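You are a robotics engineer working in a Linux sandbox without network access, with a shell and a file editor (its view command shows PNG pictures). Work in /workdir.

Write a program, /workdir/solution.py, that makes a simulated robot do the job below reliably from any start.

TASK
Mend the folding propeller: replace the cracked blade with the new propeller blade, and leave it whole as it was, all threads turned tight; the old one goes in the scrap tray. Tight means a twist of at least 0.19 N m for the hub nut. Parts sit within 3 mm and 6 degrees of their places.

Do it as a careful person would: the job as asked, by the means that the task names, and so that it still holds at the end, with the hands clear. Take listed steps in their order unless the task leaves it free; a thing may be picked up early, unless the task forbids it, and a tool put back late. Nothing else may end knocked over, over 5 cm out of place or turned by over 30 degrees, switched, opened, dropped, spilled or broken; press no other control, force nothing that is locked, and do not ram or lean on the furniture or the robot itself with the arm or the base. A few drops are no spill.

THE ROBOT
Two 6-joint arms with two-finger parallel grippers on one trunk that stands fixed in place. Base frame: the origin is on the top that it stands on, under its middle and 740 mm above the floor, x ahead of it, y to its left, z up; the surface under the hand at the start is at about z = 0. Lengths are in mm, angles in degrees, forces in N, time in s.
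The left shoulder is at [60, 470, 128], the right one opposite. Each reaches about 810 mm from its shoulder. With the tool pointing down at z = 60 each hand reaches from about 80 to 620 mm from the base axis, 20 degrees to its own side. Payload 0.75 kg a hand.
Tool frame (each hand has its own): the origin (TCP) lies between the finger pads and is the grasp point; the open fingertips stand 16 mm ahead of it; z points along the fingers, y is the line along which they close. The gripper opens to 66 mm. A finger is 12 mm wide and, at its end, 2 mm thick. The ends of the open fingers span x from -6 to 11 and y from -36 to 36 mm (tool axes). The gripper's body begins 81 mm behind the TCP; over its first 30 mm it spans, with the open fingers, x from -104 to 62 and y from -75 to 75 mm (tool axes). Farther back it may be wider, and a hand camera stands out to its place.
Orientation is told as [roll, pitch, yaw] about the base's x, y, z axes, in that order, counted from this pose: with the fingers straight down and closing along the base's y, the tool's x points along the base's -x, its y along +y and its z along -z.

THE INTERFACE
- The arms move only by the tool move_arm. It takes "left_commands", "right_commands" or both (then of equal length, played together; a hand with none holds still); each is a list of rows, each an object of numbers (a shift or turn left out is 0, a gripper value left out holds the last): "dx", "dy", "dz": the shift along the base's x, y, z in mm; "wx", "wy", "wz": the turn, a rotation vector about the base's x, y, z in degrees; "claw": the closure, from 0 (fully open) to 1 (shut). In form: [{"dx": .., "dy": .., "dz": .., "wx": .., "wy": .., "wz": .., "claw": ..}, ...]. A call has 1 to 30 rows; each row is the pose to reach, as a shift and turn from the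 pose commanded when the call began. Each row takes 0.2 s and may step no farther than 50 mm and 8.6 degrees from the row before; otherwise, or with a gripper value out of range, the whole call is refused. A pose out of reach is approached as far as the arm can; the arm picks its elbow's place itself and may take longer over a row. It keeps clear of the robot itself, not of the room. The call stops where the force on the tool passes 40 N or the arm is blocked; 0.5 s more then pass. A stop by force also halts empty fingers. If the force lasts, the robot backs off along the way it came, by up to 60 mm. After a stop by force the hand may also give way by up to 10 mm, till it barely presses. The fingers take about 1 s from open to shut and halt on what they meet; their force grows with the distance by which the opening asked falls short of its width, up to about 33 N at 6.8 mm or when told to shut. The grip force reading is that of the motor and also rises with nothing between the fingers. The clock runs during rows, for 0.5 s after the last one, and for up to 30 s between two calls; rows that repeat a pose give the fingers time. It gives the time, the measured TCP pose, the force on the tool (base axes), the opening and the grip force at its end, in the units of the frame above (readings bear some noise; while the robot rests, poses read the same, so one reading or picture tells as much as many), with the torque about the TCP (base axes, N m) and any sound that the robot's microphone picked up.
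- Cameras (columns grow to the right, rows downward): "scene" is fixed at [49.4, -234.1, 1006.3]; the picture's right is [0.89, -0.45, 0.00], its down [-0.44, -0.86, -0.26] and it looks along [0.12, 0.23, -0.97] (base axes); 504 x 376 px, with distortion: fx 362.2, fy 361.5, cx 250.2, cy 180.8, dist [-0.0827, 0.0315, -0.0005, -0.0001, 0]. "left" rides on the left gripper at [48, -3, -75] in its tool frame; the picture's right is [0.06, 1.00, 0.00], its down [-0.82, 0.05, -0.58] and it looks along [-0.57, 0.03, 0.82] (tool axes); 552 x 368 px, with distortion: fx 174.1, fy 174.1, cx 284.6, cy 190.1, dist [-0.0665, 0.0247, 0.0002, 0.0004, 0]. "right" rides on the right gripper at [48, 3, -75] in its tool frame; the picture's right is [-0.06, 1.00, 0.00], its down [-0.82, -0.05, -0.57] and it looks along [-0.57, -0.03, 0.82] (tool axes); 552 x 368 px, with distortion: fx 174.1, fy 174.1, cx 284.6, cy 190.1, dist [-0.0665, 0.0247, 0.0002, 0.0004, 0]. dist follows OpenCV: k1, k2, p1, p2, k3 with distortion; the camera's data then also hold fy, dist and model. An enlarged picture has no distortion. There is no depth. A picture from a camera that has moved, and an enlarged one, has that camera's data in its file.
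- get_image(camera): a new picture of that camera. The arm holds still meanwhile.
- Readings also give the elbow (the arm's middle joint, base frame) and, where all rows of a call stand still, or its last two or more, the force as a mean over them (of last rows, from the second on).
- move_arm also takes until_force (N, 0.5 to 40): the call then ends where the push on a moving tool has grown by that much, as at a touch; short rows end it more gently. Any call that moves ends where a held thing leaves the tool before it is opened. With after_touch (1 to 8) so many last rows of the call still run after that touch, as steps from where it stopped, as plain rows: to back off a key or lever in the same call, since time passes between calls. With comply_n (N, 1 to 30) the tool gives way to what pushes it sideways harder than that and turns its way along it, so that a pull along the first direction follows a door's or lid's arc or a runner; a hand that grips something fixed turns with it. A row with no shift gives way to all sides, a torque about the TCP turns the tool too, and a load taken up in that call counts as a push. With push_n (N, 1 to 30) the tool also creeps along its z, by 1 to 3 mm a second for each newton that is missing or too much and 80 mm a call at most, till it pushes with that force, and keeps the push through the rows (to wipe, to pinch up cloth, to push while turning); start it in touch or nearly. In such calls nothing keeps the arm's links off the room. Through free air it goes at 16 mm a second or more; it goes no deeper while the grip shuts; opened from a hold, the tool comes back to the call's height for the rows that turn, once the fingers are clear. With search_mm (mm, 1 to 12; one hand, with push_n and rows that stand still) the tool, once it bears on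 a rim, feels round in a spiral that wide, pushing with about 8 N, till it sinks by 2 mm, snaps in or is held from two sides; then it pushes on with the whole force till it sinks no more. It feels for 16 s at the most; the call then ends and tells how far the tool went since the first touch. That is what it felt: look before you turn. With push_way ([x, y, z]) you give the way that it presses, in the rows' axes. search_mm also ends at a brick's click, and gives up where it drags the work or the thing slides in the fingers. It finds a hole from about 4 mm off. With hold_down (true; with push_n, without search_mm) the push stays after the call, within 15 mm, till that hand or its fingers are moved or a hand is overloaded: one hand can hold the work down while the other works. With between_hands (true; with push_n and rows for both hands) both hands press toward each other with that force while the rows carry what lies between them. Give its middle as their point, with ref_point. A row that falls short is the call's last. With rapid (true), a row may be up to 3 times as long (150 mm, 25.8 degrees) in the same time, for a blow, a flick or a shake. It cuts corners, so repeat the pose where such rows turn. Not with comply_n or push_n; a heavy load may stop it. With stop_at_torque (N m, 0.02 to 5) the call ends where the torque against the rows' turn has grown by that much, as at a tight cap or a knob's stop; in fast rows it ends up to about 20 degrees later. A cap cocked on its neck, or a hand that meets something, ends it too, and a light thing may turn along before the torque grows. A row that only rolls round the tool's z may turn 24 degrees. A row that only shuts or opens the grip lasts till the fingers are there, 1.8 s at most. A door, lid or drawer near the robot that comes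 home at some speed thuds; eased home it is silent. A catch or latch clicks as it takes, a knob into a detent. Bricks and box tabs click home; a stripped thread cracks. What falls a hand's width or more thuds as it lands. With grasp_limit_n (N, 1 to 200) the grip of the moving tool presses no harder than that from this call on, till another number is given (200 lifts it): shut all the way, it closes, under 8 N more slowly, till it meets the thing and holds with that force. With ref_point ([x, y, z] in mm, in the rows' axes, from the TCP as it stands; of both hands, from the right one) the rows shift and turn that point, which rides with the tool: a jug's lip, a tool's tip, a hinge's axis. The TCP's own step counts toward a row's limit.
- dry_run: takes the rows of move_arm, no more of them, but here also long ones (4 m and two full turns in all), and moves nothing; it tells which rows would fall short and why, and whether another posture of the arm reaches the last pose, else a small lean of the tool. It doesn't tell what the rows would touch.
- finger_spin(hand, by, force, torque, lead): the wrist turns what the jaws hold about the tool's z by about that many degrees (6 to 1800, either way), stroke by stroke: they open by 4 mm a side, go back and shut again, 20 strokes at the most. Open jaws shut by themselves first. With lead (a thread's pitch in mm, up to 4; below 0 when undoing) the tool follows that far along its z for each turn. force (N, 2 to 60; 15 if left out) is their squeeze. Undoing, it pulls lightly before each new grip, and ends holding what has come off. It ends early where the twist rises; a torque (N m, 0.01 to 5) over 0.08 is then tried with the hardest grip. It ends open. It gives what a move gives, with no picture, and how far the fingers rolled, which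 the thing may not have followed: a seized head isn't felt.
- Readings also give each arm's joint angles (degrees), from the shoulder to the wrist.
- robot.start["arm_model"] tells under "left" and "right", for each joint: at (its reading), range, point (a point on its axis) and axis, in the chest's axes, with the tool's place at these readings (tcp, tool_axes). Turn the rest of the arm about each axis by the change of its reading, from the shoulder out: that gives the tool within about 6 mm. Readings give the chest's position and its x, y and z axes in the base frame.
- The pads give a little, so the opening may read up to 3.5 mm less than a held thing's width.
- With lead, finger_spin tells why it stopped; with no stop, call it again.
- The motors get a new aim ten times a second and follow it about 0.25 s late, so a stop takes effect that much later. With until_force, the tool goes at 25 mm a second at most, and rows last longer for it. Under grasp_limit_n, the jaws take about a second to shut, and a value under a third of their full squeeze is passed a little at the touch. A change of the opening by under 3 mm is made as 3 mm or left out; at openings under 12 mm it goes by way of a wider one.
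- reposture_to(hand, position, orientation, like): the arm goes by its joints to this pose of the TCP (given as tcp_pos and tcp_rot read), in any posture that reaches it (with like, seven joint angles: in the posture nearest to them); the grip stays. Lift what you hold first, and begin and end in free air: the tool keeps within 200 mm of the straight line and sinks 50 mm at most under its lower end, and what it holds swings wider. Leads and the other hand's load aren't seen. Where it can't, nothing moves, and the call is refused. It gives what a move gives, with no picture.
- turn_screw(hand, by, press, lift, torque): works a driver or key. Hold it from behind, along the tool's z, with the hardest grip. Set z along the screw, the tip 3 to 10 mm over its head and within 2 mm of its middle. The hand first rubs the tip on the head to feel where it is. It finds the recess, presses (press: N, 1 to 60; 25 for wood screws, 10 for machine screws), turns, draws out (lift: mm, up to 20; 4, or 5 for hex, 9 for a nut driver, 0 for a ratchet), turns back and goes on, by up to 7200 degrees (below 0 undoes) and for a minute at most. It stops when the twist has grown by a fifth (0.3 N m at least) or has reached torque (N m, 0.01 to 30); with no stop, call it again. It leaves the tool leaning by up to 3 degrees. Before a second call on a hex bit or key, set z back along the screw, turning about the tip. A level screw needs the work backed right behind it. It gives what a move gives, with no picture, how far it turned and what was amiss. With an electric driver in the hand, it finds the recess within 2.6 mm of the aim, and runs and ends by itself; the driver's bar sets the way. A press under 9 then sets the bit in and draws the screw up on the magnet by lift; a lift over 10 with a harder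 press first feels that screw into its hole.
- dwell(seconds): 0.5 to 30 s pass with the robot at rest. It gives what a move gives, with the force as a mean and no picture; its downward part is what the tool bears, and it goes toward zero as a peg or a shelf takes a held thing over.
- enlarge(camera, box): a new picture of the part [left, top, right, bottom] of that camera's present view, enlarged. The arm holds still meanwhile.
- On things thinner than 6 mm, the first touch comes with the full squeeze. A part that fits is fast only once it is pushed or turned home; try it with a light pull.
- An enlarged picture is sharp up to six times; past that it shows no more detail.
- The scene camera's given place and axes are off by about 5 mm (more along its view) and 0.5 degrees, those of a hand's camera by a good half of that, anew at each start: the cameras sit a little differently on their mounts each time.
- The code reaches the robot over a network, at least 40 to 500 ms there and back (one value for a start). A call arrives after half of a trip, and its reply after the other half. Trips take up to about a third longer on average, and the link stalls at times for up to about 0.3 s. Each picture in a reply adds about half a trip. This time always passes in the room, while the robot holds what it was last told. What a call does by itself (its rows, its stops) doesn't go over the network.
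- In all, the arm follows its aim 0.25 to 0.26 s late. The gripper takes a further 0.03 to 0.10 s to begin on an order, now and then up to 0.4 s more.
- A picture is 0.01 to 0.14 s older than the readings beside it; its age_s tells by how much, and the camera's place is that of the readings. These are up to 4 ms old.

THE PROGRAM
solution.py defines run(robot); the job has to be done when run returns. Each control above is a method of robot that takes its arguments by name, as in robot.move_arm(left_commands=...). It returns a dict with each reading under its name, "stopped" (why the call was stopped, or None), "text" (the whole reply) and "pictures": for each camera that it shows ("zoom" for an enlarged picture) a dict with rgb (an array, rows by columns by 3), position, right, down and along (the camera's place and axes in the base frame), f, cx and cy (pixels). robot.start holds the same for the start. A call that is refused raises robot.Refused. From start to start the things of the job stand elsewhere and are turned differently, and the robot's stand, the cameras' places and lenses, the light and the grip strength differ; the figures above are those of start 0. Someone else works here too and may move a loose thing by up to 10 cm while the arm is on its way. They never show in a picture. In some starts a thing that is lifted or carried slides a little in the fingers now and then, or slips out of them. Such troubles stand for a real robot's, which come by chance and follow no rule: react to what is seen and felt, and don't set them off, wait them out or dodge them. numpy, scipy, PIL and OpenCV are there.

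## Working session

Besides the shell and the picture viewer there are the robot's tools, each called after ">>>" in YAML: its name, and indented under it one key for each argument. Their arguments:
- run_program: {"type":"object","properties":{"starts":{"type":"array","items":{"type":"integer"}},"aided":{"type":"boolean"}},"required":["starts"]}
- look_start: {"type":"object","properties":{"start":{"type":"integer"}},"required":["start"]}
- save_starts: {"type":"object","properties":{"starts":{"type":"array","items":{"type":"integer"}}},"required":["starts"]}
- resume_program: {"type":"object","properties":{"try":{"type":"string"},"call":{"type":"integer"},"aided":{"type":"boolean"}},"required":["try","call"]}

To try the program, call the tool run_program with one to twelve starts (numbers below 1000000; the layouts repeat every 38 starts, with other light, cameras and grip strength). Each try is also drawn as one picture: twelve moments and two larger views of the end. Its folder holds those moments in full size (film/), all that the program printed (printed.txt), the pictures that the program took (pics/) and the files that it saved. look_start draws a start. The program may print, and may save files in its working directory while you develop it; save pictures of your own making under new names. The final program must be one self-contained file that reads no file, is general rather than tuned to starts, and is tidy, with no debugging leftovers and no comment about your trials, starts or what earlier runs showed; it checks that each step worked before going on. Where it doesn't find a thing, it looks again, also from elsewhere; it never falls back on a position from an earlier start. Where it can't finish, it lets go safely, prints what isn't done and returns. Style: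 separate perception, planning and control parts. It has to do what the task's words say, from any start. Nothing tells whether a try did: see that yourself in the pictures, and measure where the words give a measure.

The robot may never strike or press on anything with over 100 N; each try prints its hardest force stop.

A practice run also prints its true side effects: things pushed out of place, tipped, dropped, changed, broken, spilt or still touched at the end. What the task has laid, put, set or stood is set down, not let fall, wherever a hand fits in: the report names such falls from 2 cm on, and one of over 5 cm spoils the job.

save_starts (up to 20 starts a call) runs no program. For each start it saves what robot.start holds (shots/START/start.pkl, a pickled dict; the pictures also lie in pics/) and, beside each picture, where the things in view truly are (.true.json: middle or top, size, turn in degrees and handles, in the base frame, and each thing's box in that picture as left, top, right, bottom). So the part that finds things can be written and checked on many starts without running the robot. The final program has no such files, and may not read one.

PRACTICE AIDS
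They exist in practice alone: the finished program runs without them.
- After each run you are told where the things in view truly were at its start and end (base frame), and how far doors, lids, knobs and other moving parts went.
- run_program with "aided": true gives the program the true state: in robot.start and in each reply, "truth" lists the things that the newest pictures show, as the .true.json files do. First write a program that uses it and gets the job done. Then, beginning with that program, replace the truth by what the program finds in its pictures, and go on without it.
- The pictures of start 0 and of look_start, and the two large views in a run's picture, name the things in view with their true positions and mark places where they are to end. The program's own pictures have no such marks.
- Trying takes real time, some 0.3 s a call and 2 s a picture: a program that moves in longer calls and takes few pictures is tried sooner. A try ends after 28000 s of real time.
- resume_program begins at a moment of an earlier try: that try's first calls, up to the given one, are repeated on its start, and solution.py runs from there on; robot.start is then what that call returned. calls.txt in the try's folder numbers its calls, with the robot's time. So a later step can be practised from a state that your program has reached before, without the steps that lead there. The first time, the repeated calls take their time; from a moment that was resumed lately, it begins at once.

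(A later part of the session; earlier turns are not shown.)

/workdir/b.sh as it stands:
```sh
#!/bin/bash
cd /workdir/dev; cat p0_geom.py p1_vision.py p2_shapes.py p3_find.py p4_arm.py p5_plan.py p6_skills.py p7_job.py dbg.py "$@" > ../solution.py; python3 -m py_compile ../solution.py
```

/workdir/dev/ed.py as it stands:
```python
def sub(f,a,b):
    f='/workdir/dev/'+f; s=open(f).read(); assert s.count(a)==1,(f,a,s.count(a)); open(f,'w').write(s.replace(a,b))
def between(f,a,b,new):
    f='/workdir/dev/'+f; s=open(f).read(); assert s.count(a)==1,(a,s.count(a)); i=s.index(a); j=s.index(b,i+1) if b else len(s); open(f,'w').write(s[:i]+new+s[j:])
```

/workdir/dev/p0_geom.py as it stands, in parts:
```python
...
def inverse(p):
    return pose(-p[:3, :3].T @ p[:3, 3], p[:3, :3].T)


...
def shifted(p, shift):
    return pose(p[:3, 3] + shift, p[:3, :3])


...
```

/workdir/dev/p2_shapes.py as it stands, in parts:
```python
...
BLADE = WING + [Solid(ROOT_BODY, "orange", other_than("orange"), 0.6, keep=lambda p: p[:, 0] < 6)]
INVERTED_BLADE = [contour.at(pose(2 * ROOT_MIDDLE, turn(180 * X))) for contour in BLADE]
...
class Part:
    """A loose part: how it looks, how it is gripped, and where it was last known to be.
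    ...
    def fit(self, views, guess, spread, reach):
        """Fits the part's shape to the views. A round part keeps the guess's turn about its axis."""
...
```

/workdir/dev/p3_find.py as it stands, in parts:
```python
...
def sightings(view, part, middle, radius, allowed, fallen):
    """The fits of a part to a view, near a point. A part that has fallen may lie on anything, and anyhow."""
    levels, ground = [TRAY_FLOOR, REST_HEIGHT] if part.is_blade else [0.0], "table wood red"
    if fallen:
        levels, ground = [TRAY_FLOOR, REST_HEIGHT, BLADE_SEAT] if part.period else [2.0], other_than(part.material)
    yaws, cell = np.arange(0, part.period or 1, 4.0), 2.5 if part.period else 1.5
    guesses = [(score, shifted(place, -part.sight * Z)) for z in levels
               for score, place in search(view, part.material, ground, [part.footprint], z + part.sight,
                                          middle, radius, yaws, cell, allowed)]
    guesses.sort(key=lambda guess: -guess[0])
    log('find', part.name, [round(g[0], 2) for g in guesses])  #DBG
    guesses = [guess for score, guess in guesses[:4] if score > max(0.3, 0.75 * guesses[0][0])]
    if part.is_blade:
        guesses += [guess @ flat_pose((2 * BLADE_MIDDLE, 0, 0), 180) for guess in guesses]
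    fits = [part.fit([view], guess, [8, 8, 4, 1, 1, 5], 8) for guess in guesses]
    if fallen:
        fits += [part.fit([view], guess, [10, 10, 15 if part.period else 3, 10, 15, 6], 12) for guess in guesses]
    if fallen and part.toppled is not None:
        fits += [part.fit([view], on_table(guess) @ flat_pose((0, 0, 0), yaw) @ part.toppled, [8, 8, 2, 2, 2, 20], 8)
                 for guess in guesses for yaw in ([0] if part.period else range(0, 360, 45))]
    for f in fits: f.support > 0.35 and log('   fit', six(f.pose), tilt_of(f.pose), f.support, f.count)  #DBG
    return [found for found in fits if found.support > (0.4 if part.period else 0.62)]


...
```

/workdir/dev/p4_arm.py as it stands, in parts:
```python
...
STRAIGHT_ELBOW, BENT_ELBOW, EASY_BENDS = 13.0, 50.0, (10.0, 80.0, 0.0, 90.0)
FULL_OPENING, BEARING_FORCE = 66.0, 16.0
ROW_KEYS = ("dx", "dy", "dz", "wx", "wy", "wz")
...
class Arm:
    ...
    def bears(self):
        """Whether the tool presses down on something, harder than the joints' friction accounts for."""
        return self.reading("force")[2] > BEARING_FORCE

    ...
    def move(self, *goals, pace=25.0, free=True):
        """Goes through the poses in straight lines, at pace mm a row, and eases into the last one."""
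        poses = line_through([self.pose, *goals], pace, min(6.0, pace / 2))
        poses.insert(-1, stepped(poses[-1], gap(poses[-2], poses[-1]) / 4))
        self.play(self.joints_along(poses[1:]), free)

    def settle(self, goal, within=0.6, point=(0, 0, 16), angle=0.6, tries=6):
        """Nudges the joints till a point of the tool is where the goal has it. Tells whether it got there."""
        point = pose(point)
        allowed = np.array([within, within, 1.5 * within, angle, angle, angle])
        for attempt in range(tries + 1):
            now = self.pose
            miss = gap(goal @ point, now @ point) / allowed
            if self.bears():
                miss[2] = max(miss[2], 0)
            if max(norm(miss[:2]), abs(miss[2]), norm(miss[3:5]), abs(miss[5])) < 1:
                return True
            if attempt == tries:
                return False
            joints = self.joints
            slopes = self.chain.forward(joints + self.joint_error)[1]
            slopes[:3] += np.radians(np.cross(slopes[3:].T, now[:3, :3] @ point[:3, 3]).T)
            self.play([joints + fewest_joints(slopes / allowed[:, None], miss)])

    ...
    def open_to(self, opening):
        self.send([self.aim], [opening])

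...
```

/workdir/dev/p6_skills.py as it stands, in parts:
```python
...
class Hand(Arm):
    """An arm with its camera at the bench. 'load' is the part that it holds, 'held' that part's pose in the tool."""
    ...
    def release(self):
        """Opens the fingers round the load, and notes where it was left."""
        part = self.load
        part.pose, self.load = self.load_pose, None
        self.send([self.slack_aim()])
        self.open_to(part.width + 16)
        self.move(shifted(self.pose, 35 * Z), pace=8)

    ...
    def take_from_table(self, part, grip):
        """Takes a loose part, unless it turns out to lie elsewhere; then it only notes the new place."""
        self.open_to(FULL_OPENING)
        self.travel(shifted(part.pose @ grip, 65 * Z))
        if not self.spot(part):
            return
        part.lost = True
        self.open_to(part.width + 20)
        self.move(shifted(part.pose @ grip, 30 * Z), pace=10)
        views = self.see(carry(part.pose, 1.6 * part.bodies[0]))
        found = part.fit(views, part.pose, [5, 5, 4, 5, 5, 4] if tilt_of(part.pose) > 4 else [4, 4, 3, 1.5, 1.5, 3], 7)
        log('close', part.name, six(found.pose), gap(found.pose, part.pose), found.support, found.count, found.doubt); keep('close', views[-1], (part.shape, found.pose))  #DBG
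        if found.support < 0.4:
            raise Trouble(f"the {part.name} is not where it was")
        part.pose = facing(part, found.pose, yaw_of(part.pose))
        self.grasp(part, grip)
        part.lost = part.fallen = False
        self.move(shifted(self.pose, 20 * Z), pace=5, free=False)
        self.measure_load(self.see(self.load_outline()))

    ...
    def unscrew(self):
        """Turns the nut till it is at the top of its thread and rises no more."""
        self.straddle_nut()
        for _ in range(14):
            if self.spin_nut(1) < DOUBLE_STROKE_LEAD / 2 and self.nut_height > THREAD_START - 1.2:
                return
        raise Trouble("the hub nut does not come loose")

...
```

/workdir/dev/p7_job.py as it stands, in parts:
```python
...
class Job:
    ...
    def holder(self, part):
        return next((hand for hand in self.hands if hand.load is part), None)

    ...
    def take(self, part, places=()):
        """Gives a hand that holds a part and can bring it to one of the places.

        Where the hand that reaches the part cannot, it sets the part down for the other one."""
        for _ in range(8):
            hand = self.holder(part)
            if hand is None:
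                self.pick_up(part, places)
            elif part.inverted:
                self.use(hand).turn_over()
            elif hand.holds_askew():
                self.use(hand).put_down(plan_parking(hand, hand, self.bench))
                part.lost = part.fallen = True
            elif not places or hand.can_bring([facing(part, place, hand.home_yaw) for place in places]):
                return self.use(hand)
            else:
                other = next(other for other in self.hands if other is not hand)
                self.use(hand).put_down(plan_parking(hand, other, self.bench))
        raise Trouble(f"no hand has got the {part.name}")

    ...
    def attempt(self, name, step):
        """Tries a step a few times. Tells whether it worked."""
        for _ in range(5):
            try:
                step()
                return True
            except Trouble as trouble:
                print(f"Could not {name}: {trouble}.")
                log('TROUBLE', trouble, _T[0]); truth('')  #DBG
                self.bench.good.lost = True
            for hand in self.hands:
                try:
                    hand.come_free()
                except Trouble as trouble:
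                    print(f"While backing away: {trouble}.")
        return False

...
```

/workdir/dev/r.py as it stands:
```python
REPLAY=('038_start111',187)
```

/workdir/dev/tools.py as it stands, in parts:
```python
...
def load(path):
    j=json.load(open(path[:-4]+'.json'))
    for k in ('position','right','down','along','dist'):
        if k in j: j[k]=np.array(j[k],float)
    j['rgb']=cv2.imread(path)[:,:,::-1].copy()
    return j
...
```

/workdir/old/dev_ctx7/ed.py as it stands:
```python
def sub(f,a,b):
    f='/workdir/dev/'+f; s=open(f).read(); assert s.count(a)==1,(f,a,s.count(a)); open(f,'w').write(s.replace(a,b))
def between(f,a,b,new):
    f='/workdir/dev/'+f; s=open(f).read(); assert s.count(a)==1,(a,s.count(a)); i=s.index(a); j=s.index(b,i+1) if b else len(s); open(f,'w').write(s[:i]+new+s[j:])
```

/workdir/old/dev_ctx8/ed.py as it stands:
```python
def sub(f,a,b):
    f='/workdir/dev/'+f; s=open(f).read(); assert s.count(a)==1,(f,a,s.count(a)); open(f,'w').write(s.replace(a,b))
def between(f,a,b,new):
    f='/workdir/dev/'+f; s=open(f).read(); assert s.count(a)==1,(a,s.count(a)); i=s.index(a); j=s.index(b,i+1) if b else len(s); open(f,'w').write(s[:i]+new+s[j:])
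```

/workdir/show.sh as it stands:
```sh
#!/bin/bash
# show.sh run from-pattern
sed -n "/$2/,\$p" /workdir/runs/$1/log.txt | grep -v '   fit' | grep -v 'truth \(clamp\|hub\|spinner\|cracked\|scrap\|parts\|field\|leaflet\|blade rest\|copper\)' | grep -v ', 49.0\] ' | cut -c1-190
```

```bash
cd /workdir; ./show.sh 042_start111 '^#187 find' | head -90
```

```text
#187 find new blade [0.89, 0.87, 0.76, 0.75, 0.6, 0.6, 0.47, 0.44, 0.39]
#187    truth propeller blade [286.0, 349.0, 2.0] 11.00 177
#191 uprightness 0.79 174 1.00 212
#191    truth propeller blade [286.0, 349.0, 2.0] 11.00 177
#191 grip new blade left [  0.08   0.    18.4    0.   -20.     0.  ] [205.43 332.18 -12.48 -17.63  -6.19  15.66] 10.55
#194 find new blade [0.73, 0.72, 0.48, 0.48, 0.43, 0.34, 0.29, 0.28, 0.26]
#194    truth propeller blade [286.0, 349.0, 2.0] 11.00 177
#198 uprightness 0.71 170 0.97 223
#198    truth propeller blade [286.0, 349.0, 2.0] 11.00 177
#198 grip new blade left [  0.08   0.    18.4    0.   -20.     0.  ] [206.68 343.55  -4.08  -0.42   2.91  12.22] 0.00
#201 find new blade [0.8, 0.8, 0.59, 0.58, 0.43, 0.38, 0.37, 0.36, 0.35]
#201    truth propeller blade [286.0, 349.0, 2.0] 11.00 177
#205 close new blade [206.07 343.11  -0.44  -0.08   2.84  12.39] [ 0.14  0.44  2.2  -0.25  0.29  0.  ] 0.73 271 [0.2  0.08 0.32 0.68 0.2  0.07]
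#209 shut on new blade left [206.76 344.45  17.46   0.04 -17.45  13.29] F [0.0, 1.4, 0.1] T [-0.08, 0.05, 0.14] w 19.80 g 32.90 t 399.90
#212 load new blade [ 5.75  0.04 16.81  0.59 20.25  0.86] [-0.56  0.04  0.03  0.17 -0.04 -0.17] 0.69 156 [0.18 0.07 0.46 0.58 0.15 0.25]
#212 turnover [ -5.37 303.24   0.     0.     0.   -28.56] 4.12 270
#215 over left [ 44.64 276.39 176.7   10.46  84.55 -18.83] F [0.8, -2.5, 3.6] T [-0.1, -0.4, 0.04] w 19.80 g 32.90 t 414.00
#215    truth propeller blade [12.0, 287.0, 106.0] 159.00 72
#219 laid left [143.71 222.45  30.17   0.43  -0.47 -27.7 ] F [4.9, -11.2, -1.3] T [0.3, 0.18, 0.07] w 19.20 g 6.00 t 424.10
#219    truth propeller blade [61.0, 224.0, 12.0] 174.00 5
#220 press 9.0 left [141.75 223.52  23.8    0.67  -0.09 -27.7 ] F [2.4, -1.5, 7.0] T [0.33, 0.03, -0.07] w 19.20 g 5.80 t 426.10
#221 press 7.0 left [142.69 221.83  22.17   0.66  -0.2  -28.2 ] F [-4.4, 10.1, 1.6] T [0.31, 0.02, 0.01] w 19.20 g 5.90 t 427.30
#222 press 5.0 left [142.59 221.83  21.76   0.35  -0.37 -27.49] F [2.4, -10.8, -3.9] T [0.09, -0.06, -0.09] w 19.20 g 5.70 t 428.50
#223 press 3.0 left [142.96 223.82  16.77   1.08   0.07 -27.99] F [-0.2, -2.0, 6.6] T [0.35, 0.16, 0.09] w 19.20 g 6.50 t 429.70
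#224 press 1.0 left [142.11 223.03  17.44   0.76  -0.31 -27.89] F [3.1, -6.2, -7.7] T [-0.11, 0.01, 0.05] w 19.20 g 5.40 t 430.80
#225 press -1.0 left [141.88 223.5   15.59   0.69   0.1  -27.89] F [-2.8, 0.7, 12.1] T [0.32, 0.13, -0.02] w 19.20 g 6.00 t 432.10
#226 press -3.0 left [141.81 223.32  15.19   0.87  -0.12 -27.99] F [-1.0, 0.8, 25.6] T [0.27, 0.57, -0.04] w 19.00 g 5.00 t 433.30
#227 STOPPED move_arm stopped in row 1 (left hand): the force on the tool passed its limit at 53 N (the readings are from after the 
#228 TROUBLE the left arm did not get there: stopped in row 1 (left hand): the force on the tool passed its limit at 53 N (the readings are from after the stop); the commanded pose is now th
#228    truth propeller blade [60.0, 226.0, 4.0] 175.00 0
#236 find new blade [0.83, 0.81, 0.68, 0.67, 0.55, 0.55, 0.42, 0.42, 0.38]
#236    truth propeller blade [60.0, 226.0, 4.0] 175.00 0
#240 uprightness 0.96 196 0.79 163
#240    truth propeller blade [60.0, 226.0, 4.0] 175.00 0
#240 grip new blade left [20.5  0.  17.5  0.   0.   0. ] [137.45 223.95 -11.32  19.78  -1.15 174.7 ] 1.38
#243 find new blade [0.76, 0.75, 0.54, 0.54, 0.44, 0.42, 0.35, 0.35, 0.34]
#243    truth propeller blade [60.0, 226.0, 4.0] 175.00 0
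#247 close new blade [138.04 228.51  -1.28   7.15   0.35 175.9 ] [ 0.89  1.78  1.93  0.66 -0.17  0.26] 0.84 310 [0.06 0.05 0.25 0.47 0.14 0.06]
#252 STOPPED move_arm stopped in row 1 (left hand): the force on the tool passed its limit at 47 N (the readings are from after the 
#253 TROUBLE the left arm did not get there: stopped in row 1 (left hand): the force on the tool passed its limit at 47 N (the readings are from after the stop); the commanded pose is now th
#253    truth propeller blade [60.0, 226.0, 4.0] 175.00 0
#261 find new blade [0.82, 0.8, 0.67, 0.67, 0.54, 0.54, 0.42, 0.41, 0.4]
#261    truth propeller blade [60.0, 226.0, 4.0] 175.00 0
#265 uprightness 0.91 191 0.76 160
#265    truth propeller blade [60.0, 226.0, 4.0] 175.00 0
#265 grip new blade left [20.5  0.  17.5  0.   0.   0. ] [136.6  227.91  -5.32   5.05  -1.14 175.45] 0.00
#268 find new blade [0.77, 0.76, 0.57, 0.57, 0.44, 0.43, 0.39, 0.39, 0.39]
#268    truth propeller blade [60.0, 226.0, 4.0] 175.00 0
#272 close new blade [137.54 228.28  -0.65   5.62   0.52 175.64] [-0.19  0.56 -0.08 -1.16  0.62 -0.34] 0.73 271 [0.07 0.06 0.39 0.56 0.19 0.07]
#278 STOPPED move_arm stopped in row 1 (left hand): the force on the tool passed its limit at 46 N (the readings are from after the 
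#279 TROUBLE the left arm did not get there: stopped in row 1 (left hand): the force on the tool passed its limit at 46 N (the readings are from after the stop); the commanded pose is now th
#279    truth propeller blade [60.0, 226.0, 4.0] 175.00 0
#287 find new blade [0.83, 0.81, 0.68, 0.68, 0.54, 0.54, 0.43, 0.42, 0.42]
#287    truth propeller blade [60.0, 226.0, 4.0] 175.00 0
#291 uprightness 0.96 200 0.75 157
#291    truth propeller blade [60.0, 226.0, 4.0] 175.00 0
#291 grip new blade left [20.5  0.  17.5  0.   0.   0. ] [137.02 227.66  -6.27   5.35  -1.66 175.34] 0.00
#294 find new blade [0.77, 0.76, 0.57, 0.57, 0.43, 0.41, 0.38, 0.38, 0.38]
#294    truth propeller blade [60.0, 226.0, 4.0] 175.00 0
#298 close new blade [138.23 228.58  -1.27   0.44   0.35 176.05] [ 0.63  0.5  -0.5   0.46  0.3  -0.06] 0.85 317 [0.06 0.05 0.22 0.41 0.14 0.06]
#303 shut on new blade left [118.61 229.2   15.83   1.07   0.3  175.92] F [-1.4, 2.9, 0.6] T [-0.02, -0.08, -0.03] w 16.50 g 32.60 t 585.60
#306 load new blade [19.65  0.2  16.45  0.92  0.51  0.76] [ 0.13  0.2  -0.74  0.29  0.46  0.89] 0.79 230 [0.03 0.04 0.12 0.37 0.14 0.09]
#309    unsure [-0.23 -0.64  0.59 -0.9   0.73 -1.45] 0.65 1.09
#309 load new blade [19.38 -0.51 17.02  0.78  0.53  0.77] [-0.27 -0.71  0.57 -0.14  0.02  0.01] 0.63 184 [0.05 0.03 0.18 0.27 0.29 0.3 ]
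#309 bearing [-0.48  1.38 -1.7  -0.47 -0.09 -0.05] 0.98 572 [0.03 0.13 0.09 0.19 0.07 0.04]
#312    unsure [-0.06  0.04  0.05 -0.46  0.17 -1.67] 0.60 1.14
#312 load new blade [19.3  -0.51 17.06  0.73  0.49  0.78] [-0.09  0.    0.05 -0.06 -0.04  0.  ] 0.59 171 [0.06 0.03 0.19 0.27 0.29 0.3 ]
#312 bearing [-0.04 -0.33  0.41  0.09  0.09  0.02] 0.98 560 [0.03 0.11 0.08 0.18 0.07 0.04]
#315    unsure [-0.05  0.06 -0.11 -0.72 -1.35  0.01] 0.55 1.19
#315 load new blade [19.34 -0.5  16.94  0.57  0.45  0.77] [ 0.04  0.01 -0.13 -0.16 -0.05 -0.  ] 0.55 160 [0.07 0.03 0.19 0.27 0.29 0.3 ]
#315 bearing [-0.25 -0.3  -0.02 -0.07 -0.06 -0.08] 0.97 543 [0.03 0.1  0.06 0.16 0.06 0.04]
#324    unsure [-0.12  0.05  0.19 -0.31 -0.43 -1.83] 0.57 1.20
#324 load new blade [19.24 -0.47 17.1   0.52  0.38  0.77] [-0.1   0.03  0.16 -0.05 -0.06  0.  ] 0.54 158 [0.07 0.04 0.2  0.27 0.29 0.3 ]
#324 bearing [0.27 0.25 0.26 0.01 0.03 0.08] 0.97 551 [0.03 0.1  0.06 0.16 0.07 0.04]
#324 line up [-0.77  0.75  0.08  0.58  0.13 -0.42]
#332    unsure [-0.08  0.03  0.02 -0.2  -0.74 -1.87] 0.56 1.21
#332 load new blade [19.21 -0.45 17.09  0.5   0.32  0.78] [-0.03  0.02 -0.01 -0.03 -0.07  0.  ] 0.54 159 [0.07 0.04 0.2  0.27 0.29 0.3 ]
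#332 bearing [ 0.08 -0.62  0.35 -0.19 -0.1  -0.  ] 0.98 554 [0.03 0.1  0.07 0.16 0.06 0.04]
#332 line up [-0.47  0.93 -0.94  0.73  0.07  0.28]
#339    unsure [ 0.09  0.04 -0.08 -0.37  0.26 -1.36] 0.58 1.16
#339 load new blade [19.25 -0.44 17.01  0.46  0.28  0.78] [ 0.05  0.01 -0.08 -0.04 -0.04  0.  ] 0.55 161 [0.07 0.03 0.19 0.27 0.29 0.3 ]
#339 bearing [-0.16  0.44 -0.96  0.22  0.13 -0.05] 0.97 550 [0.03 0.1  0.07 0.16 0.06 0.04]
#339 line up [ 0.   -0.61  0.87  0.25  0.08  0.03]
#342    unsure [-0.09  0.07 -0.05 -0.36 -1.31  0.05] 0.46 1.49
#342 load new blade [19.29 -0.41 16.95  0.42  0.25  0.79] [ 0.03  0.03 -0.06 -0.04 -0.03  0.01] 0.45 132 [0.09 0.04 0.2  0.28 0.3  0.3 ]
#342 bearing [-0.22 -0.31  0.26 -0.02 -0.05 -0.01] 0.96 535 [0.03 0.09 0.06 0.15 0.06 0.04]
#342 slid left [217.82  65.5   69.12   0.41  -0.15 -87.81] F [1.9, -3.4, 6.1] T [0.31, 0.13, -0.02] w 16.50 g 33.50 t 626.30
#342    miss [ 0.11 -0.44  7.88 -0.11 -0.01  0.04]
#343 pressed left [217.24  65.51  62.69   0.4   -0.34 -87.79] F [1.6, -4.6, 14.7] T [0.44, 0.14, -0.17] w 16.50 g 33.20 t 629.60
#343    miss [ 0.69 -0.39 -0.63  0.09 -0.01  0.02]
```

```bash
cd /workdir; grep -h "^#\(236\|243\|261\|268\|287\|294\)    fit" runs/042_start111/log.txt | awk '$(NF-1)>0.7'; cat > /tmp/t2.py <<'E'
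import pickle,sys
R=pickle.load(open(f'/workdir/runs/{sys.argv[1]}/rec.pkl','rb'))
for a in sys.argv[2:]:
    lo,hi=map(int,a.split('-'))
    for n in range(lo,hi+1):
        name,kw,r=R[n]; c=kw.get('left_commands') or kw.get('right_commands') or [{}]
        s='right' if 'right_commands' in kw else 'left'
        print(n,name,len(c),{k:round(v,2) for k,v in c[-1].items()},r.get(s+'_tcp_pos'),r.get(s+'_force'),r.get(s+'_gripper_width'),(r.get('stopped') or '')[:20])
    print()
E
python3 /tmp/t2.py 042_start111 225-228 248-253 273-279 299-304; python3 /tmp/t2.py 041_start111 227-232
```

```text
#236    fit [136.76 227.68  -6.29   0.39   1.01 175.34] 1.08 0.91 224
#236    fit [136.28 228.71  -3.06   0.01   2.55 175.81] 2.55 0.90 222
#236    fit [136.77 227.67  -6.31   0.39   1.   175.34] 1.08 0.91 224
#236    fit [137.33 224.31 -10.65  18.35  -0.74 174.83] 18.36 0.98 243
#236    fit [137.45 223.95 -11.32  19.78  -1.15 174.7 ] 19.81 0.99 258
#236    fit [137.34 224.3  -10.67  18.33  -0.75 174.83] 18.34 0.98 243
#236    fit [137.01 224.82  -8.86  17.49   0.31 175.06] 17.49 0.98 254
#243    fit [136.88 227.37  -1.28   0.37   0.89 176.06] 0.97 0.90 233
#243    fit [136.91 227.37  -1.17   0.38   0.95 176.06] 1.03 0.90 235
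#243    fit [137.15 226.73  -3.22   7.82   0.23 175.64] 7.83 0.91 237
#243    fit [137.14 226.7   -3.34   7.96   0.19 175.64] 7.97 0.91 236
#261    fit [136.22 228.79  -2.74   0.73  -0.   175.88] 0.73 0.98 241
#261    fit [135.69 229.43   0.2    0.53   1.41 176.17] 1.50 0.97 239
#261    fit [136.24 228.77  -2.79   0.72  -0.03 175.87] 0.72 0.98 241
#261    fit [135.7  229.43   0.17   0.53   1.39 176.17] 1.49 0.97 239
#261    fit [136.6  227.91  -5.32   5.05  -1.14 175.45] 5.17 1.00 247
#261    fit [136.5  228.02  -4.79   5.18  -0.86 175.5 ] 5.25 1.00 247
#261    fit [136.62 227.9   -5.41   5.01  -1.19 175.44] 5.15 1.00 247
#261    fit [136.52 228.01  -4.86   5.12  -0.9  175.5 ] 5.20 1.00 247
#268    fit [137.72 228.04  -0.55   0.53   0.94 176.2 ] 1.08 0.99 258
#268    fit [137.72 228.04  -0.56   0.53   0.94 176.2 ] 1.08 0.99 258
#268    fit [137.73 227.72  -0.58   4.42   1.06 175.97] 4.54 1.00 261
#268    fit [137.71 227.71  -0.76   4.4    0.93 175.97] 4.49 1.00 261
#287    fit [136.44 228.91  -2.47   0.68   0.08 175.96] 0.69 0.95 234
#287    fit [135.87 229.64   0.65   0.41   1.57 176.3 ] 1.62 0.94 231
#287    fit [136.45 228.9   -2.53   0.68   0.05 175.96] 0.68 0.95 234
#287    fit [135.89 229.61   0.55   0.42   1.53 176.29] 1.58 0.94 231
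#287    fit [137.02 227.66  -6.27   5.35  -1.66 175.34] 5.60 0.98 241
#287    fit [136.89 227.8   -5.56   5.5   -1.27 175.42] 5.64 0.96 238
#287    fit [137.05 227.63  -6.38   5.37  -1.72 175.33] 5.63 0.98 241
#287    fit [136.92 227.77  -5.72   5.47  -1.36 175.4 ] 5.63 0.96 238
#294    fit [137.6  228.08  -0.77   0.88   0.68 176.12] 1.11 1.00 261
#294    fit [137.6  228.08  -0.76   0.88   0.69 176.12] 1.12 1.00 261
#294    fit [137.56 227.82  -0.58   4.05   0.88 175.93] 4.14 1.00 261
#294    fit [137.56 227.82  -0.56   4.05   0.89 175.93] 4.15 1.00 261
225 move_arm 2 {'dx': 0.04, 'dy': 4.39, 'dz': -12.38, 'wx': 2.05, 'wy': 0.82, 'wz': 0.23} [141.1, 214.8, 14.4] [-2.8, 0.7, 12.1] 19.2 
226 move_arm 2 {'dx': 0.09, 'dy': -0.72, 'dz': -2.1, 'wx': -0.1, 'wy': -0.46, 'wz': -0.0} [141.0, 214.6, 14.0] [-1.0, 0.8, 25.6] 19.0 
227 move_arm 1 {'dx': 0.0, 'dy': 0.0, 'dz': 0.0, 'wx': 0.0, 'wy': 0.0, 'wz': 0.0, 'claw': 0.42} [145.0, 221.1, 14.9] [-1.2, 3.5, 2.1] 31.4 stopped in row 1 (le
228 reposture_to 1 {} [145.2, 221.0, 15.0] [-0.8, -0.8, -0.1] 31.4 

248 move_arm 3 {'dx': -0.69, 'dy': 6.16, 'dz': -20.58, 'wx': 1.04, 'wy': -0.08, 'wz': 0.11} [116.5, 223.3, 25.9] [0.9, -1.3, 6.9] 39.0 
249 move_arm 4 {'dx': 0.41, 'dy': 1.58, 'dz': -12.94, 'wx': 0.11, 'wy': 0.24, 'wz': 0.11} [116.1, 224.4, 16.4] [-1.8, 1.0, 27.4] 39.7 
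250 move_arm 1 {'dx': 0.89, 'dy': -0.88, 'dz': 0.1, 'wx': -0.25, 'wy': -0.2, 'wz': 0.48} [116.5, 225.2, 16.3] [-2.1, 4.3, 32.8] 38.2 
251 move_arm 1 {'dx': -0.01, 'dy': -1.64, 'dz': 0.2, 'wx': -0.47, 'wy': -0.04, 'wz': -0.36} [116.6, 225.0, 16.4] [-4.2, 8.2, 38.3] 38.6 
252 move_arm 1 {'dx': -0.04, 'dy': -1.42, 'dz': 0.18, 'wx': -0.41, 'wy': -0.02, 'wz': -0.22} [116.5, 225.7, 16.4] [-2.2, 1.8, 3.5] 37.0 stopped in row 1 (le
253 reposture_to 1 {} [116.5, 225.4, 16.6] [0.8, -0.2, 16.1] 38.0 

273 move_arm 3 {'dx': -0.64, 'dy': 1.23, 'dz': -18.09, 'wx': -1.18, 'wy': 0.82, 'wz': -0.25} [115.3, 224.4, 24.9] [-1.5, -3.0, 7.5] 39.5 
274 move_arm 1 {'dx': 1.82, 'dy': -3.66, 'dz': 10.25, 'wx': -2.2, 'wy': -0.76, 'wz': 0.35} [115.9, 224.2, 28.2] [2.7, -10.0, -4.6] 39.5 
275 move_arm 4 {'dx': -1.68, 'dy': 3.92, 'dz': -22.44, 'wx': 2.2, 'wy': 0.78, 'wz': -0.31} [115.8, 225.7, 15.8] [-0.9, 8.3, 26.0] 38.0 
276 move_arm 1 {'dx': -0.79, 'dy': -2.72, 'dz': 0.22, 'wx': -0.69, 'wy': -0.21, 'wz': -0.57} [115.8, 225.5, 15.8] [1.0, 6.3, 35.3] 38.8 
277 move_arm 1 {'dx': 0.07, 'dy': -2.29, 'dz': 0.24, 'wx': -0.66, 'wy': -0.06, 'wz': -0.37} [115.7, 225.3, 15.8] [1.8, 11.9, 37.6] 39.1 
278 move_arm 1 {'dx': 0.12, 'dy': -2.05, 'dz': 0.24, 'wx': -0.59, 'wy': -0.05, 'wz': -0.16} [115.6, 226.0, 15.9] [-1.0, 1.2, 5.3] 37.4 stopped in row 1 (le
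279 reposture_to 1 {} [115.0, 224.2, 16.3] [-0.3, 0.2, 7.1] 41.0 

299 move_arm 3 {'dx': 3.01, 'dy': 1.92, 'dz': -19.18, 'wx': 0.64, 'wy': 0.04, 'wz': -0.28} [116.2, 221.8, 25.3] [-0.9, -1.3, 5.6] 39.5 
300 move_arm 4 {'dx': 0.12, 'dy': 0.24, 'dz': -12.24, 'wx': -0.06, 'wy': 0.28, 'wz': 0.04} [117.5, 222.7, 14.1] [1.0, -1.6, 17.6] 39.3 
301 move_arm 1 {'dx': -0.09, 'dy': -4.67, 'dz': 9.38, 'wx': -2.26, 'wy': -0.17, 'wz': 0.72} [117.0, 221.3, 15.0] [1.0, -11.5, -3.0] 37.0 
302 move_arm 1 {'dx': 1.1, 'dy': -0.91, 'dz': -3.08, 'wx': 0.47, 'wy': -0.05, 'wz': -0.35} [117.4, 220.8, 15.0] [0.0, 1.2, 2.5] 37.0 
303 move_arm 2 {'dx': 0.0, 'dy': 0.0, 'dz': 0.0, 'wx': 0.0, 'wy': 0.0, 'wz': 0.0, 'claw': 1.0} [117.4, 220.6, 15.0] [-1.4, 2.9, 0.6] 16.5 
304 move_arm 5 {'dx': 1.11, 'dy': -4.3, 'dz': 27.59, 'wx': -1.54, 'wy': -0.39, 'wz': 0.03} [118.1, 218.9, 35.7] [0.7, 0.3, -11.2] 16.5 

227 move_arm 3 {'dx': -1.4, 'dy': 3.09, 'dz': -21.8, 'wx': -1.16, 'wy': -2.11, 'wz': -0.1} [376.2, 370.1, 29.6] [1.6, -1.0, 5.5] 39.0 
228 move_arm 4 {'dx': -1.36, 'dy': -1.27, 'dz': -12.82, 'wx': -0.08, 'wy': 0.08, 'wz': -0.01} [377.2, 369.7, 24.5] [3.5, 2.7, 28.6] 38.2 
229 move_arm 1 {'dx': -1.13, 'dy': -0.19, 'dz': -4.83, 'wx': 0.06, 'wy': 0.66, 'wz': -0.33} [378.1, 369.1, 24.5] [-4.2, 2.1, 33.9] 38.6 
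230 move_arm 1 {'dx': -3.84, 'dy': 0.96, 'dz': -4.74, 'wx': 0.38, 'wy': 1.42, 'wz': -0.13} [378.2, 368.8, 24.5] [-11.9, 3.4, 33.1] 38.8 
231 move_arm 1 {'dx': -2.3, 'dy': 0.73, 'dz': -4.69, 'wx': 0.32, 'wy': 0.96, 'wz': 0.51} [378.4, 368.8, 25.0] [3.4, -1.6, 5.1] 38.6 stopped in row 1 (le
232 reposture_to 1 {} [379.7, 368.0, 25.2] [2.1, -1.6, 16.9] 38.6 
```

```bash
cd /workdir; cat > /tmp/t3.py <<'E'
import pickle,sys,glob,numpy as np
F=[]
for f in sorted(glob.glob('/workdir/runs/03[4-8]*/rec.pkl')):
    R=pickle.load(open(f,'rb'))
    for n,(name,kw,r) in enumerate(R):
        if name!='move_arm': continue
        s='right' if 'right_commands' in kw else 'left'
        c=kw[s+'_commands']
        F.append((r[s+'_force'][2],r[s+'_tcp_pos'][2],r[s+'_gripper_width'],len(c),f.split('/')[-2],n))
A=np.array([f[:4] for f in F])
free=A[:,1]>112
print(len(A),np.percentile(A[free,0],[50,90,99,99.9,100]))
op=(A[:,2]>37.5)
print(np.percentile(A[op,0],[50,90,99,99.9,100]))
for f in sorted([f for f in F if f[2]>37.5 or f[1]>112])[::-1][:40]: print(f)
E
python3 /tmp/t3.py
```

```text
16430 [-3.6     5.8     7.2     8.4617  8.5   ]
[-0.3    6.5    7.9   10.453 14.6  ]
(14.6, 19.2, 44.2, 5, '035_start66', 222)
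(11.9, 15.2, 43.7, 4, '037_start122', 228)
(11.8, 17.8, 44.2, 1, '038_start109', 224)
(10.8, 16.4, 44.1, 4, '037_start94', 211)
(10.6, 16.8, 44.2, 4, '038_start110', 217)
(10.6, 16.0, 43.7, 4, '036_start92', 230)
(10.3, 16.1, 43.6, 5, '034_start60', 242)
(10.3, 15.0, 44.2, 5, '038_start112', 229)
(9.7, 15.6, 43.9, 4, '034_start57', 218)
(9.6, 17.3, 44.0, 4, '036_start81', 208)
(9.5, 19.0, 43.8, 4, '037_start104', 246)
(9.3, 17.8, 43.9, 4, '038_start109', 223)
(9.0, 39.7, 38.0, 4, '037_start100', 170)
(9.0, 16.6, 43.8, 4, '034_start53', 220)
(8.9, 43.0, 38.1, 5, '036_start81', 172)
(8.9, 17.0, 43.5, 4, '036_start89', 243)
(8.7, 70.7, 38.0, 5, '037_start100', 166)
(8.7, 54.8, 38.1, 3, '036_start80', 167)
(8.6, 105.7, 66.0, 16, '036_start85', 171)
(8.6, 54.1, 38.1, 3, '036_start85', 177)
(8.5, 276.2, 65.9, 16, '038_start115', 6)
(8.5, 273.6, 66.0, 16, '035_start77', 6)
(8.5, 272.9, 66.0, 19, '035_start62', 6)
(8.5, 45.8, 38.0, 4, '037_start98', 168)
(8.4, 164.0, 66.0, 19, '037_start100', 160)
(8.4, 106.8, 66.0, 26, '035_start62', 170)
(8.4, 44.0, 38.0, 5, '038_start105', 179)
(8.4, 43.1, 38.1, 5, '036_start79', 178)
(8.3, 273.9, 65.9, 8, '034_start56', 5)
(8.3, 272.2, 66.0, 7, '034_start57', 5)
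(8.3, 70.5, 38.0, 5, '038_start111', 170)
(8.3, 53.0, 37.9, 3, '036_start78', 182)
(8.3, 42.7, 38.0, 5, '036_start86', 179)
(8.3, 40.1, 37.6, 4, '036_start84', 193)
(8.2, 59.5, 38.0, 4, '034_start60', 180)
(8.2, 53.1, 38.1, 3, '037_start96', 181)
(8.1, 74.4, 38.0, 5, '037_start104', 196)
(8.1, 73.4, 38.1, 5, '037_start94', 171)
(8.1, 55.8, 38.1, 3, '036_start79', 177)
(8.1, 43.7, 38.0, 4, '037_start104', 177)
```

```bash
cd /workdir/dev; cat > /tmp/e.py <<'E'
exec(open('/workdir/dev/ed.py').read())
sub('p4_arm.py','''            if self.bears():
                miss[2] = max(miss[2], 0)
''','')
sub('p4_arm.py','''            if attempt == tries:
''','''            if attempt == tries or (self.bears() and miss[2] < 0.5):
''')
sub('p4_arm.py','66.0, 16.0','66.0, 14.0')
sub('p6_skills.py','''        self.open_to(part.width + 20)
        self.move(shifted(self.pose, 35 * Z), pace=8)
        part.shape = BLADE
''','''        self.load, self.held, part.shape = part, inverse(self.pose) @ place, BLADE
        self.release()
''')
sub('p3_find.py','''    if fallen:
        fits += [part.fit([view], guess, [10''','''    if fallen and not any(found.support > 0.88 for found in fits):
        fits += [part.fit([view], guess, [10''')
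E
python3 /tmp/e.py; cd ..; echo "REPLAY=('035_start77',194)" > dev/r.py; ./b.sh dev/../r.py 2>/dev/null; ./b.sh r.py; sed -n 192,196p runs/035_start77/calls.txt
```

```text
192 315.5 s reposture_to
193 316.8 s move_arm
194 322.2 s move_arm
195 322.4 s get_image
196 327.1 s move_arm
```

>>> resume_program:
  try: "035_start77"
  call: 194
  aided: true

```text
start 77: the program ran to its end; ended at 863 s after 370 calls; force stops 0; side effects: none; picture: runs/043_start77/film.png
truly, at the start (base frame, mm): propeller blade middle [172.0, 288.0, 28.0], turned 32.0 degrees; propeller blade middle [165.0, 103.0, 49.0], turned 90.0 degrees; clamp bar middle [165.0, 0.0, 57.0], turned -90.0 degrees; spinner middle [165.0, 0.0, 85.0], turned -90.0 degrees; cracked blade middle [165.0, -103.0, 49.0], turned -90.0 degrees; scrap tray top [130.0, -250.0, 4.0], turned -111.0 degrees; leaflet middle [482.0, -15.0, 133.0], turned -94.0 degrees; blade rest middle [170.0, 288.0, 12.0], turned -58.0 degrees; scrap tray middle [130.0, -250.0, 14.0], turned -111.0 degrees; parts bin middle [500.0, 340.0, 30.0], turned -90.0 degrees; field case middle [520.0, -430.0, 38.0], turned -90.0 degrees
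truly, at the end (base frame, mm): propeller blade middle [165.0, -103.0, 49.0], turned -90.0 degrees; propeller blade middle [165.0, 103.0, 49.0], turned 90.0 degrees; clamp bar middle [166.0, 0.0, 57.0], turned -90.0 degrees; spinner middle [165.0, 0.0, 85.0], turned -90.0 degrees; cracked blade middle [131.0, -252.0, 8.0], turned -21.0 degrees; scrap tray top [130.0, -250.0, 4.0], turned -111.0 degrees; parts bin middle [500.0, 510.0, 30.0], turned -90.0 degrees; field case middle [520.0, -430.0, 38.0], turned -90.0 degrees; parts bin middle [500.0, 340.0, 30.0], turned -90.0 degrees; blade rest middle [170.0, 288.0, 12.0], turned -58.0 degrees; scrap tray middle [130.0, -250.0, 14.0], turned -111.0 degrees
Could not fit the new blade: the left arm did not get there: stopped in row 6 (left hand): the held thing left the tool; the commanded pose is now the measured one.
Could not fit the new blade: the new blade is not where it was.
Could not fit the new blade: the left arm did not get there: stopped in row 7 (left hand): the held thing left the tool; the commanded pose is now the measured one.
The propeller is mended.
```

```bash
cd /workdir; ./show.sh 043_start77 '^#195 find' | head -70
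```

```text
#195 find new blade [0.93, 0.9, 0.83, 0.83, 0.71, 0.71, 0.44, 0.44, 0.44]
#195    truth propeller blade [146.0, 297.0, 26.0] 50.00 177
#199 uprightness 0.78 164 0.96 192
#199    truth propeller blade [146.0, 297.0, 26.0] 50.00 177
#199 grip new blade left [ -6.5   0.   16.    0.   20.  180. ] [ 99.3  253.59  12.25  -0.36  -1.19  49.74] 18.08
#202 find new blade [0.86, 0.83, 0.76, 0.74, 0.61, 0.59, 0.47, 0.46, 0.44]
#202    truth propeller blade [146.0, 297.0, 26.0] 50.00 177
#206 close new blade [104.04 251.96  20.5    0.29   3.06  49.52] [-0.46  0.86  4.73 -2.38  1.62 -0.01] 0.98 240 [0.13 0.12 0.26 0.92 1.04 0.09]
#211 shut on new blade left [ 101.26  246.85   38.11    0.41   16.12 -129.92] F [0.0, -4.7, -1.2] T [0.32, -0.1, 0.05] w 19.80 g 33.00 t 384.00
#214    unsure [ 0.05  0.02 -0.19  0.24 -0.38 -0.93] 0.97 0.61
#214 load new blade [  0.57   0.01  18.45  -0.86  19.27 179.54] [-0.02  0.01 -0.04  0.28 -0.09 -0.81] 0.96 149 [0.15 0.04 0.25 0.27 0.27 0.12]
#214 turnover [ 64.46 104.48   0.     0.     0.   119.84] 4.44 122
#217 over left [ 37.81 154.31 182.74   5.33 -85.3  -64.2 ] F [0.6, -1.5, 5.7] T [0.24, 0.15, -0.08] w 19.80 g 32.80 t 396.80
#217    truth propeller blade [39.0, 112.0, 117.0] -63.00 73
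#221 laid left [-15.78 245.45  30.16   1.17  -0.72 -60.24] F [2.3, 9.0, -0.6] T [-0.31, 0.06, -0.05] w 20.10 g 8.60 t 406.00
#221    truth propeller blade [20.0, 173.0, 15.0] -53.00 9
#222 press 9.0 left [-15.54 246.53  25.98   1.07  -0.3  -60.28] F [-1.4, -1.9, 6.2] T [0.31, -0.25, 0.0] w 20.10 g 7.30 t 407.60
#223 press 7.0 left [-15.71 246.32  24.01   1.09  -0.32 -60.25] F [-1.4, -1.2, 6.4] T [0.33, -0.17, -0.01] w 20.10 g 7.10 t 408.60
#224 press 5.0 left [-15.67 246.41  22.21   1.05  -0.81 -60.1 ] F [0.8, -1.8, 6.4] T [0.38, -0.14, 0.04] w 20.10 g 7.90 t 409.70
#225 press 3.0 left [-16.3  245.74  20.87   1.05  -0.63 -60.09] F [1.7, 9.3, 2.3] T [0.32, -0.21, 0.04] w 20.10 g 7.00 t 410.80
#226 press 1.0 left [-15.85 246.03  18.19   0.83  -0.45 -60.75] F [-2.3, -1.5, 6.0] T [0.33, -0.24, -0.03] w 20.10 g 7.40 t 411.90
#227 press -1.0 left [-14.99 245.77  16.17   1.27  -0.49 -60.13] F [3.9, 8.0, 3.0] T [0.26, -0.09, 0.03] w 20.10 g 6.50 t 413.00
#228 press -3.0 left [-16.68 245.51  15.28   0.8   -0.64 -60.3 ] F [-1.8, -7.0, -0.5] T [0.22, -0.2, 0.0] w 20.10 g 6.80 t 414.10
#229 press -5.0 left [-16.46 246.62  12.14   0.92  -0.58 -60.55] F [-1.2, -0.4, 5.8] T [0.27, -0.1, 0.02] w 19.80 g 7.20 t 415.20
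#235 find new blade [0.77, 0.77, 0.65, 0.65, 0.57, 0.56, 0.45, 0.44, 0.43]
#235    truth propeller blade [22.0, 175.0, 4.0] -50.00 0
#239 uprightness 0.94 222 0.64 150
#239    truth propeller blade [22.0, 175.0, 4.0] -50.00 0
#239 grip new blade left [20.5  0.  17.5  0.   0.   0. ] [-17.05 243.93  -2.88  -0.42   1.72 -50.31] 0.00
#242 find new blade [0.76, 0.75, 0.57, 0.57, 0.41, 0.4, 0.4, 0.36, 0.35]
#242    truth propeller blade [22.0, 175.0, 4.0] -50.00 0
#246 close new blade [-17.23 244.73  -5.3   -0.28   0.39 -50.42] [0. 0. 0. 0. 0. 0.] 0.00 0 [4.  4.  3.  1.5 1.5 3. ]
#246 TROUBLE the new blade is not where it was 446.50
#246    truth propeller blade [-55.0, 220.0, 4.0] -48.00 0
#253 find new blade [0.83, 0.82, 0.69, 0.69, 0.55, 0.55, 0.43, 0.43, 0.42]
#253    truth propeller blade [-55.0, 220.0, 4.0] -48.00 0
#257 uprightness 0.99 211 0.75 162
#257    truth propeller blade [-55.0, 220.0, 4.0] -48.00 0
#257 grip new blade left [20.5  0.  17.5  0.   0.   0. ] [-95.47 286.21  -7.01  -0.27   0.47 -48.25] 1.76
#260 find new blade [0.76, 0.76, 0.57, 0.56, 0.41, 0.4, 0.39, 0.39, 0.33]
#260    truth propeller blade [-55.0, 220.0, 4.0] -48.00 0
#264 close new blade [-93.1  283.65  -3.07  -0.84   0.56 -48.41] [ 0.36  0.55  1.56 -0.57  0.47 -0.05] 0.87 324 [0.05 0.04 0.2  0.28 0.32 0.05]
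#268 shut on new blade left [-79.23 267.77  12.77  -1.05   0.61 -48.16] F [0.8, 1.0, 0.2] T [-0.14, 0.2, 0.02] w 17.50 g 33.00 t 488.90
#271 load new blade [20.98 -0.21 16.    0.06 -0.23 -0.54] [ 0.07 -0.21 -0.05  0.28 -0.19 -0.8 ] 0.93 276 [0.03 0.04 0.13 0.39 0.08 0.05]
#272 STOPPED move_arm stopped in row 7 (left hand): the held thing left the tool; the commanded pose is now the measured one
#272 heard: thud
#273 TROUBLE the left arm did not get there: stopped in row 7 (left hand): the held thing left the tool; the commanded pose is now the measured one 494.90
#273    truth propeller blade [-5.0, 169.0, 4.0] -43.00 0
#279 find new blade [0.78, 0.78, 0.65, 0.64, 0.52, 0.52, 0.44, 0.38, 0.37]
#279    truth propeller blade [-5.0, 169.0, 4.0] -43.00 0
#283 uprightness 0.90 211 0.73 173
#283    truth propeller blade [-5.0, 169.0, 4.0] -43.00 0
#283 grip new blade left [20.5  0.  17.5  0.   0.   0. ] [-54.08 224.81 -21.76  -6.47  -4.11 -41.23] 0.00
#286 find new blade [0.77, 0.77, 0.55, 0.55, 0.41, 0.35, 0.35, 0.35, 0.34]
#286    truth propeller blade [-5.0, 169.0, 4.0] -43.00 0
#290 close new blade [-49.19 230.97  -3.35  -0.78   0.09 -43.83] [ 0.15  0.55  0.76 -0.73  0.2  -0.17] 0.88 328 [0.06 0.04 0.2  0.31 0.3  0.05]
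#295 shut on new blade left [-34.7  216.89  15.17  -1.38  -0.01 -44.43] F [-3.1, -1.8, 0.6] T [0.19, -0.18, -0.02] w 16.80 g 33.10 t 530.20
#298 load new blade [20.22 -0.77 18.11 -0.48  0.17 -1.93] [ 0.01 -0.77 -0.41  0.12  0.08 -1.32] 0.94 276 [0.03 0.04 0.13 0.38 0.09 0.05]
#301    unsure [-0.23  0.64  0.34  0.12  0.24  1.28] 0.68 0.89
#301 load new blade [19.98 -0.12 18.47 -0.44  0.22 -1.73] [-0.25  0.64  0.36  0.04  0.05  0.19] 0.64 188 [0.05 0.03 0.2  0.26 0.29 0.28]
#301 bearing [-1.68  2.47 -1.78 -0.07  0.14  0.  ] 0.97 559 [0.04 0.14 0.1  0.22 0.07 0.05]
#304 load new blade [19.9  -0.08 18.4  -0.53 -0.07 -0.28] [-0.07  0.05 -0.07 -0.09 -0.29  1.45] 0.68 199 [0.06 0.05 0.2  0.49 0.31 0.12]
#304 bearing [ 0.15 -0.11 -1.07  0.07 -0.19 -0.06] 0.98 550 [0.03 0.12 0.08 0.18 0.07 0.04]
#307 load new blade [19.93 -0.03 18.33 -0.72 -0.08 -0.22] [ 0.02  0.05 -0.06 -0.19 -0.01  0.07] 0.63 185 [0.06 0.05 0.2  0.49 0.32 0.12]
#307 bearing [ 0.02 -0.34  1.1  -0.11  0.13 -0.  ] 0.97 544 [0.03 0.11 0.07 0.17 0.07 0.04]
#316 load new blade [19.88 -0.03 18.32 -0.62 -0.05 -0.2 ] [-0.05 -0.01 -0.01  0.1   0.03  0.02] 0.67 195 [0.06 0.05 0.21 0.49 0.32 0.12]
#316 bearing [ 0.16  0.05  0.05 -0.02 -0.04 -0.01] 0.98 552 [0.03 0.11 0.07 0.17 0.07 0.04]
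#316 line up [-0.59 -0.03 -1.66  0.06 -0.43 -0.2 ]
#319    unsure [-0.36 -0.1   0.04  0.74 -2.65  0.76] 0.61 0.72
#319 load new blade [19.81 -0.04 18.32 -0.54 -0.15 -0.16] [-0.06 -0.   -0.01  0.08 -0.1   0.04] 0.57 166 [0.08 0.04 0.23 0.27 0.27 0.14]
```

```bash
cd /workdir/dev; cat > /tmp/e.py <<'E'
exec(open('/workdir/dev/ed.py').read())
sub('p7_job.py','''        for _ in range(8):
            hand = self.holder(part)''','''        for _ in range(14):
            hand = self.holder(part)''')
sub('p7_job.py','''        for _ in range(5):
            try:
                step()''','''        for _ in range(7):
            try:
                step()''')
E
python3 /tmp/e.py; cat > flip.py <<'E'
# dev hook: turns the upright new blade over first
_F=[True]
Part.inverted=property(lambda s: s.shape is INVERTED_BLADE or (s.name=='new blade' and _F[0]))
_turn=Hand.turn_over
def turn_over(s):
    try: _turn(s)
    finally: _F[0]=False
Hand.turn_over=turn_over
E
cd ..; ./b.sh flip.py
```

```text
(no output)
```

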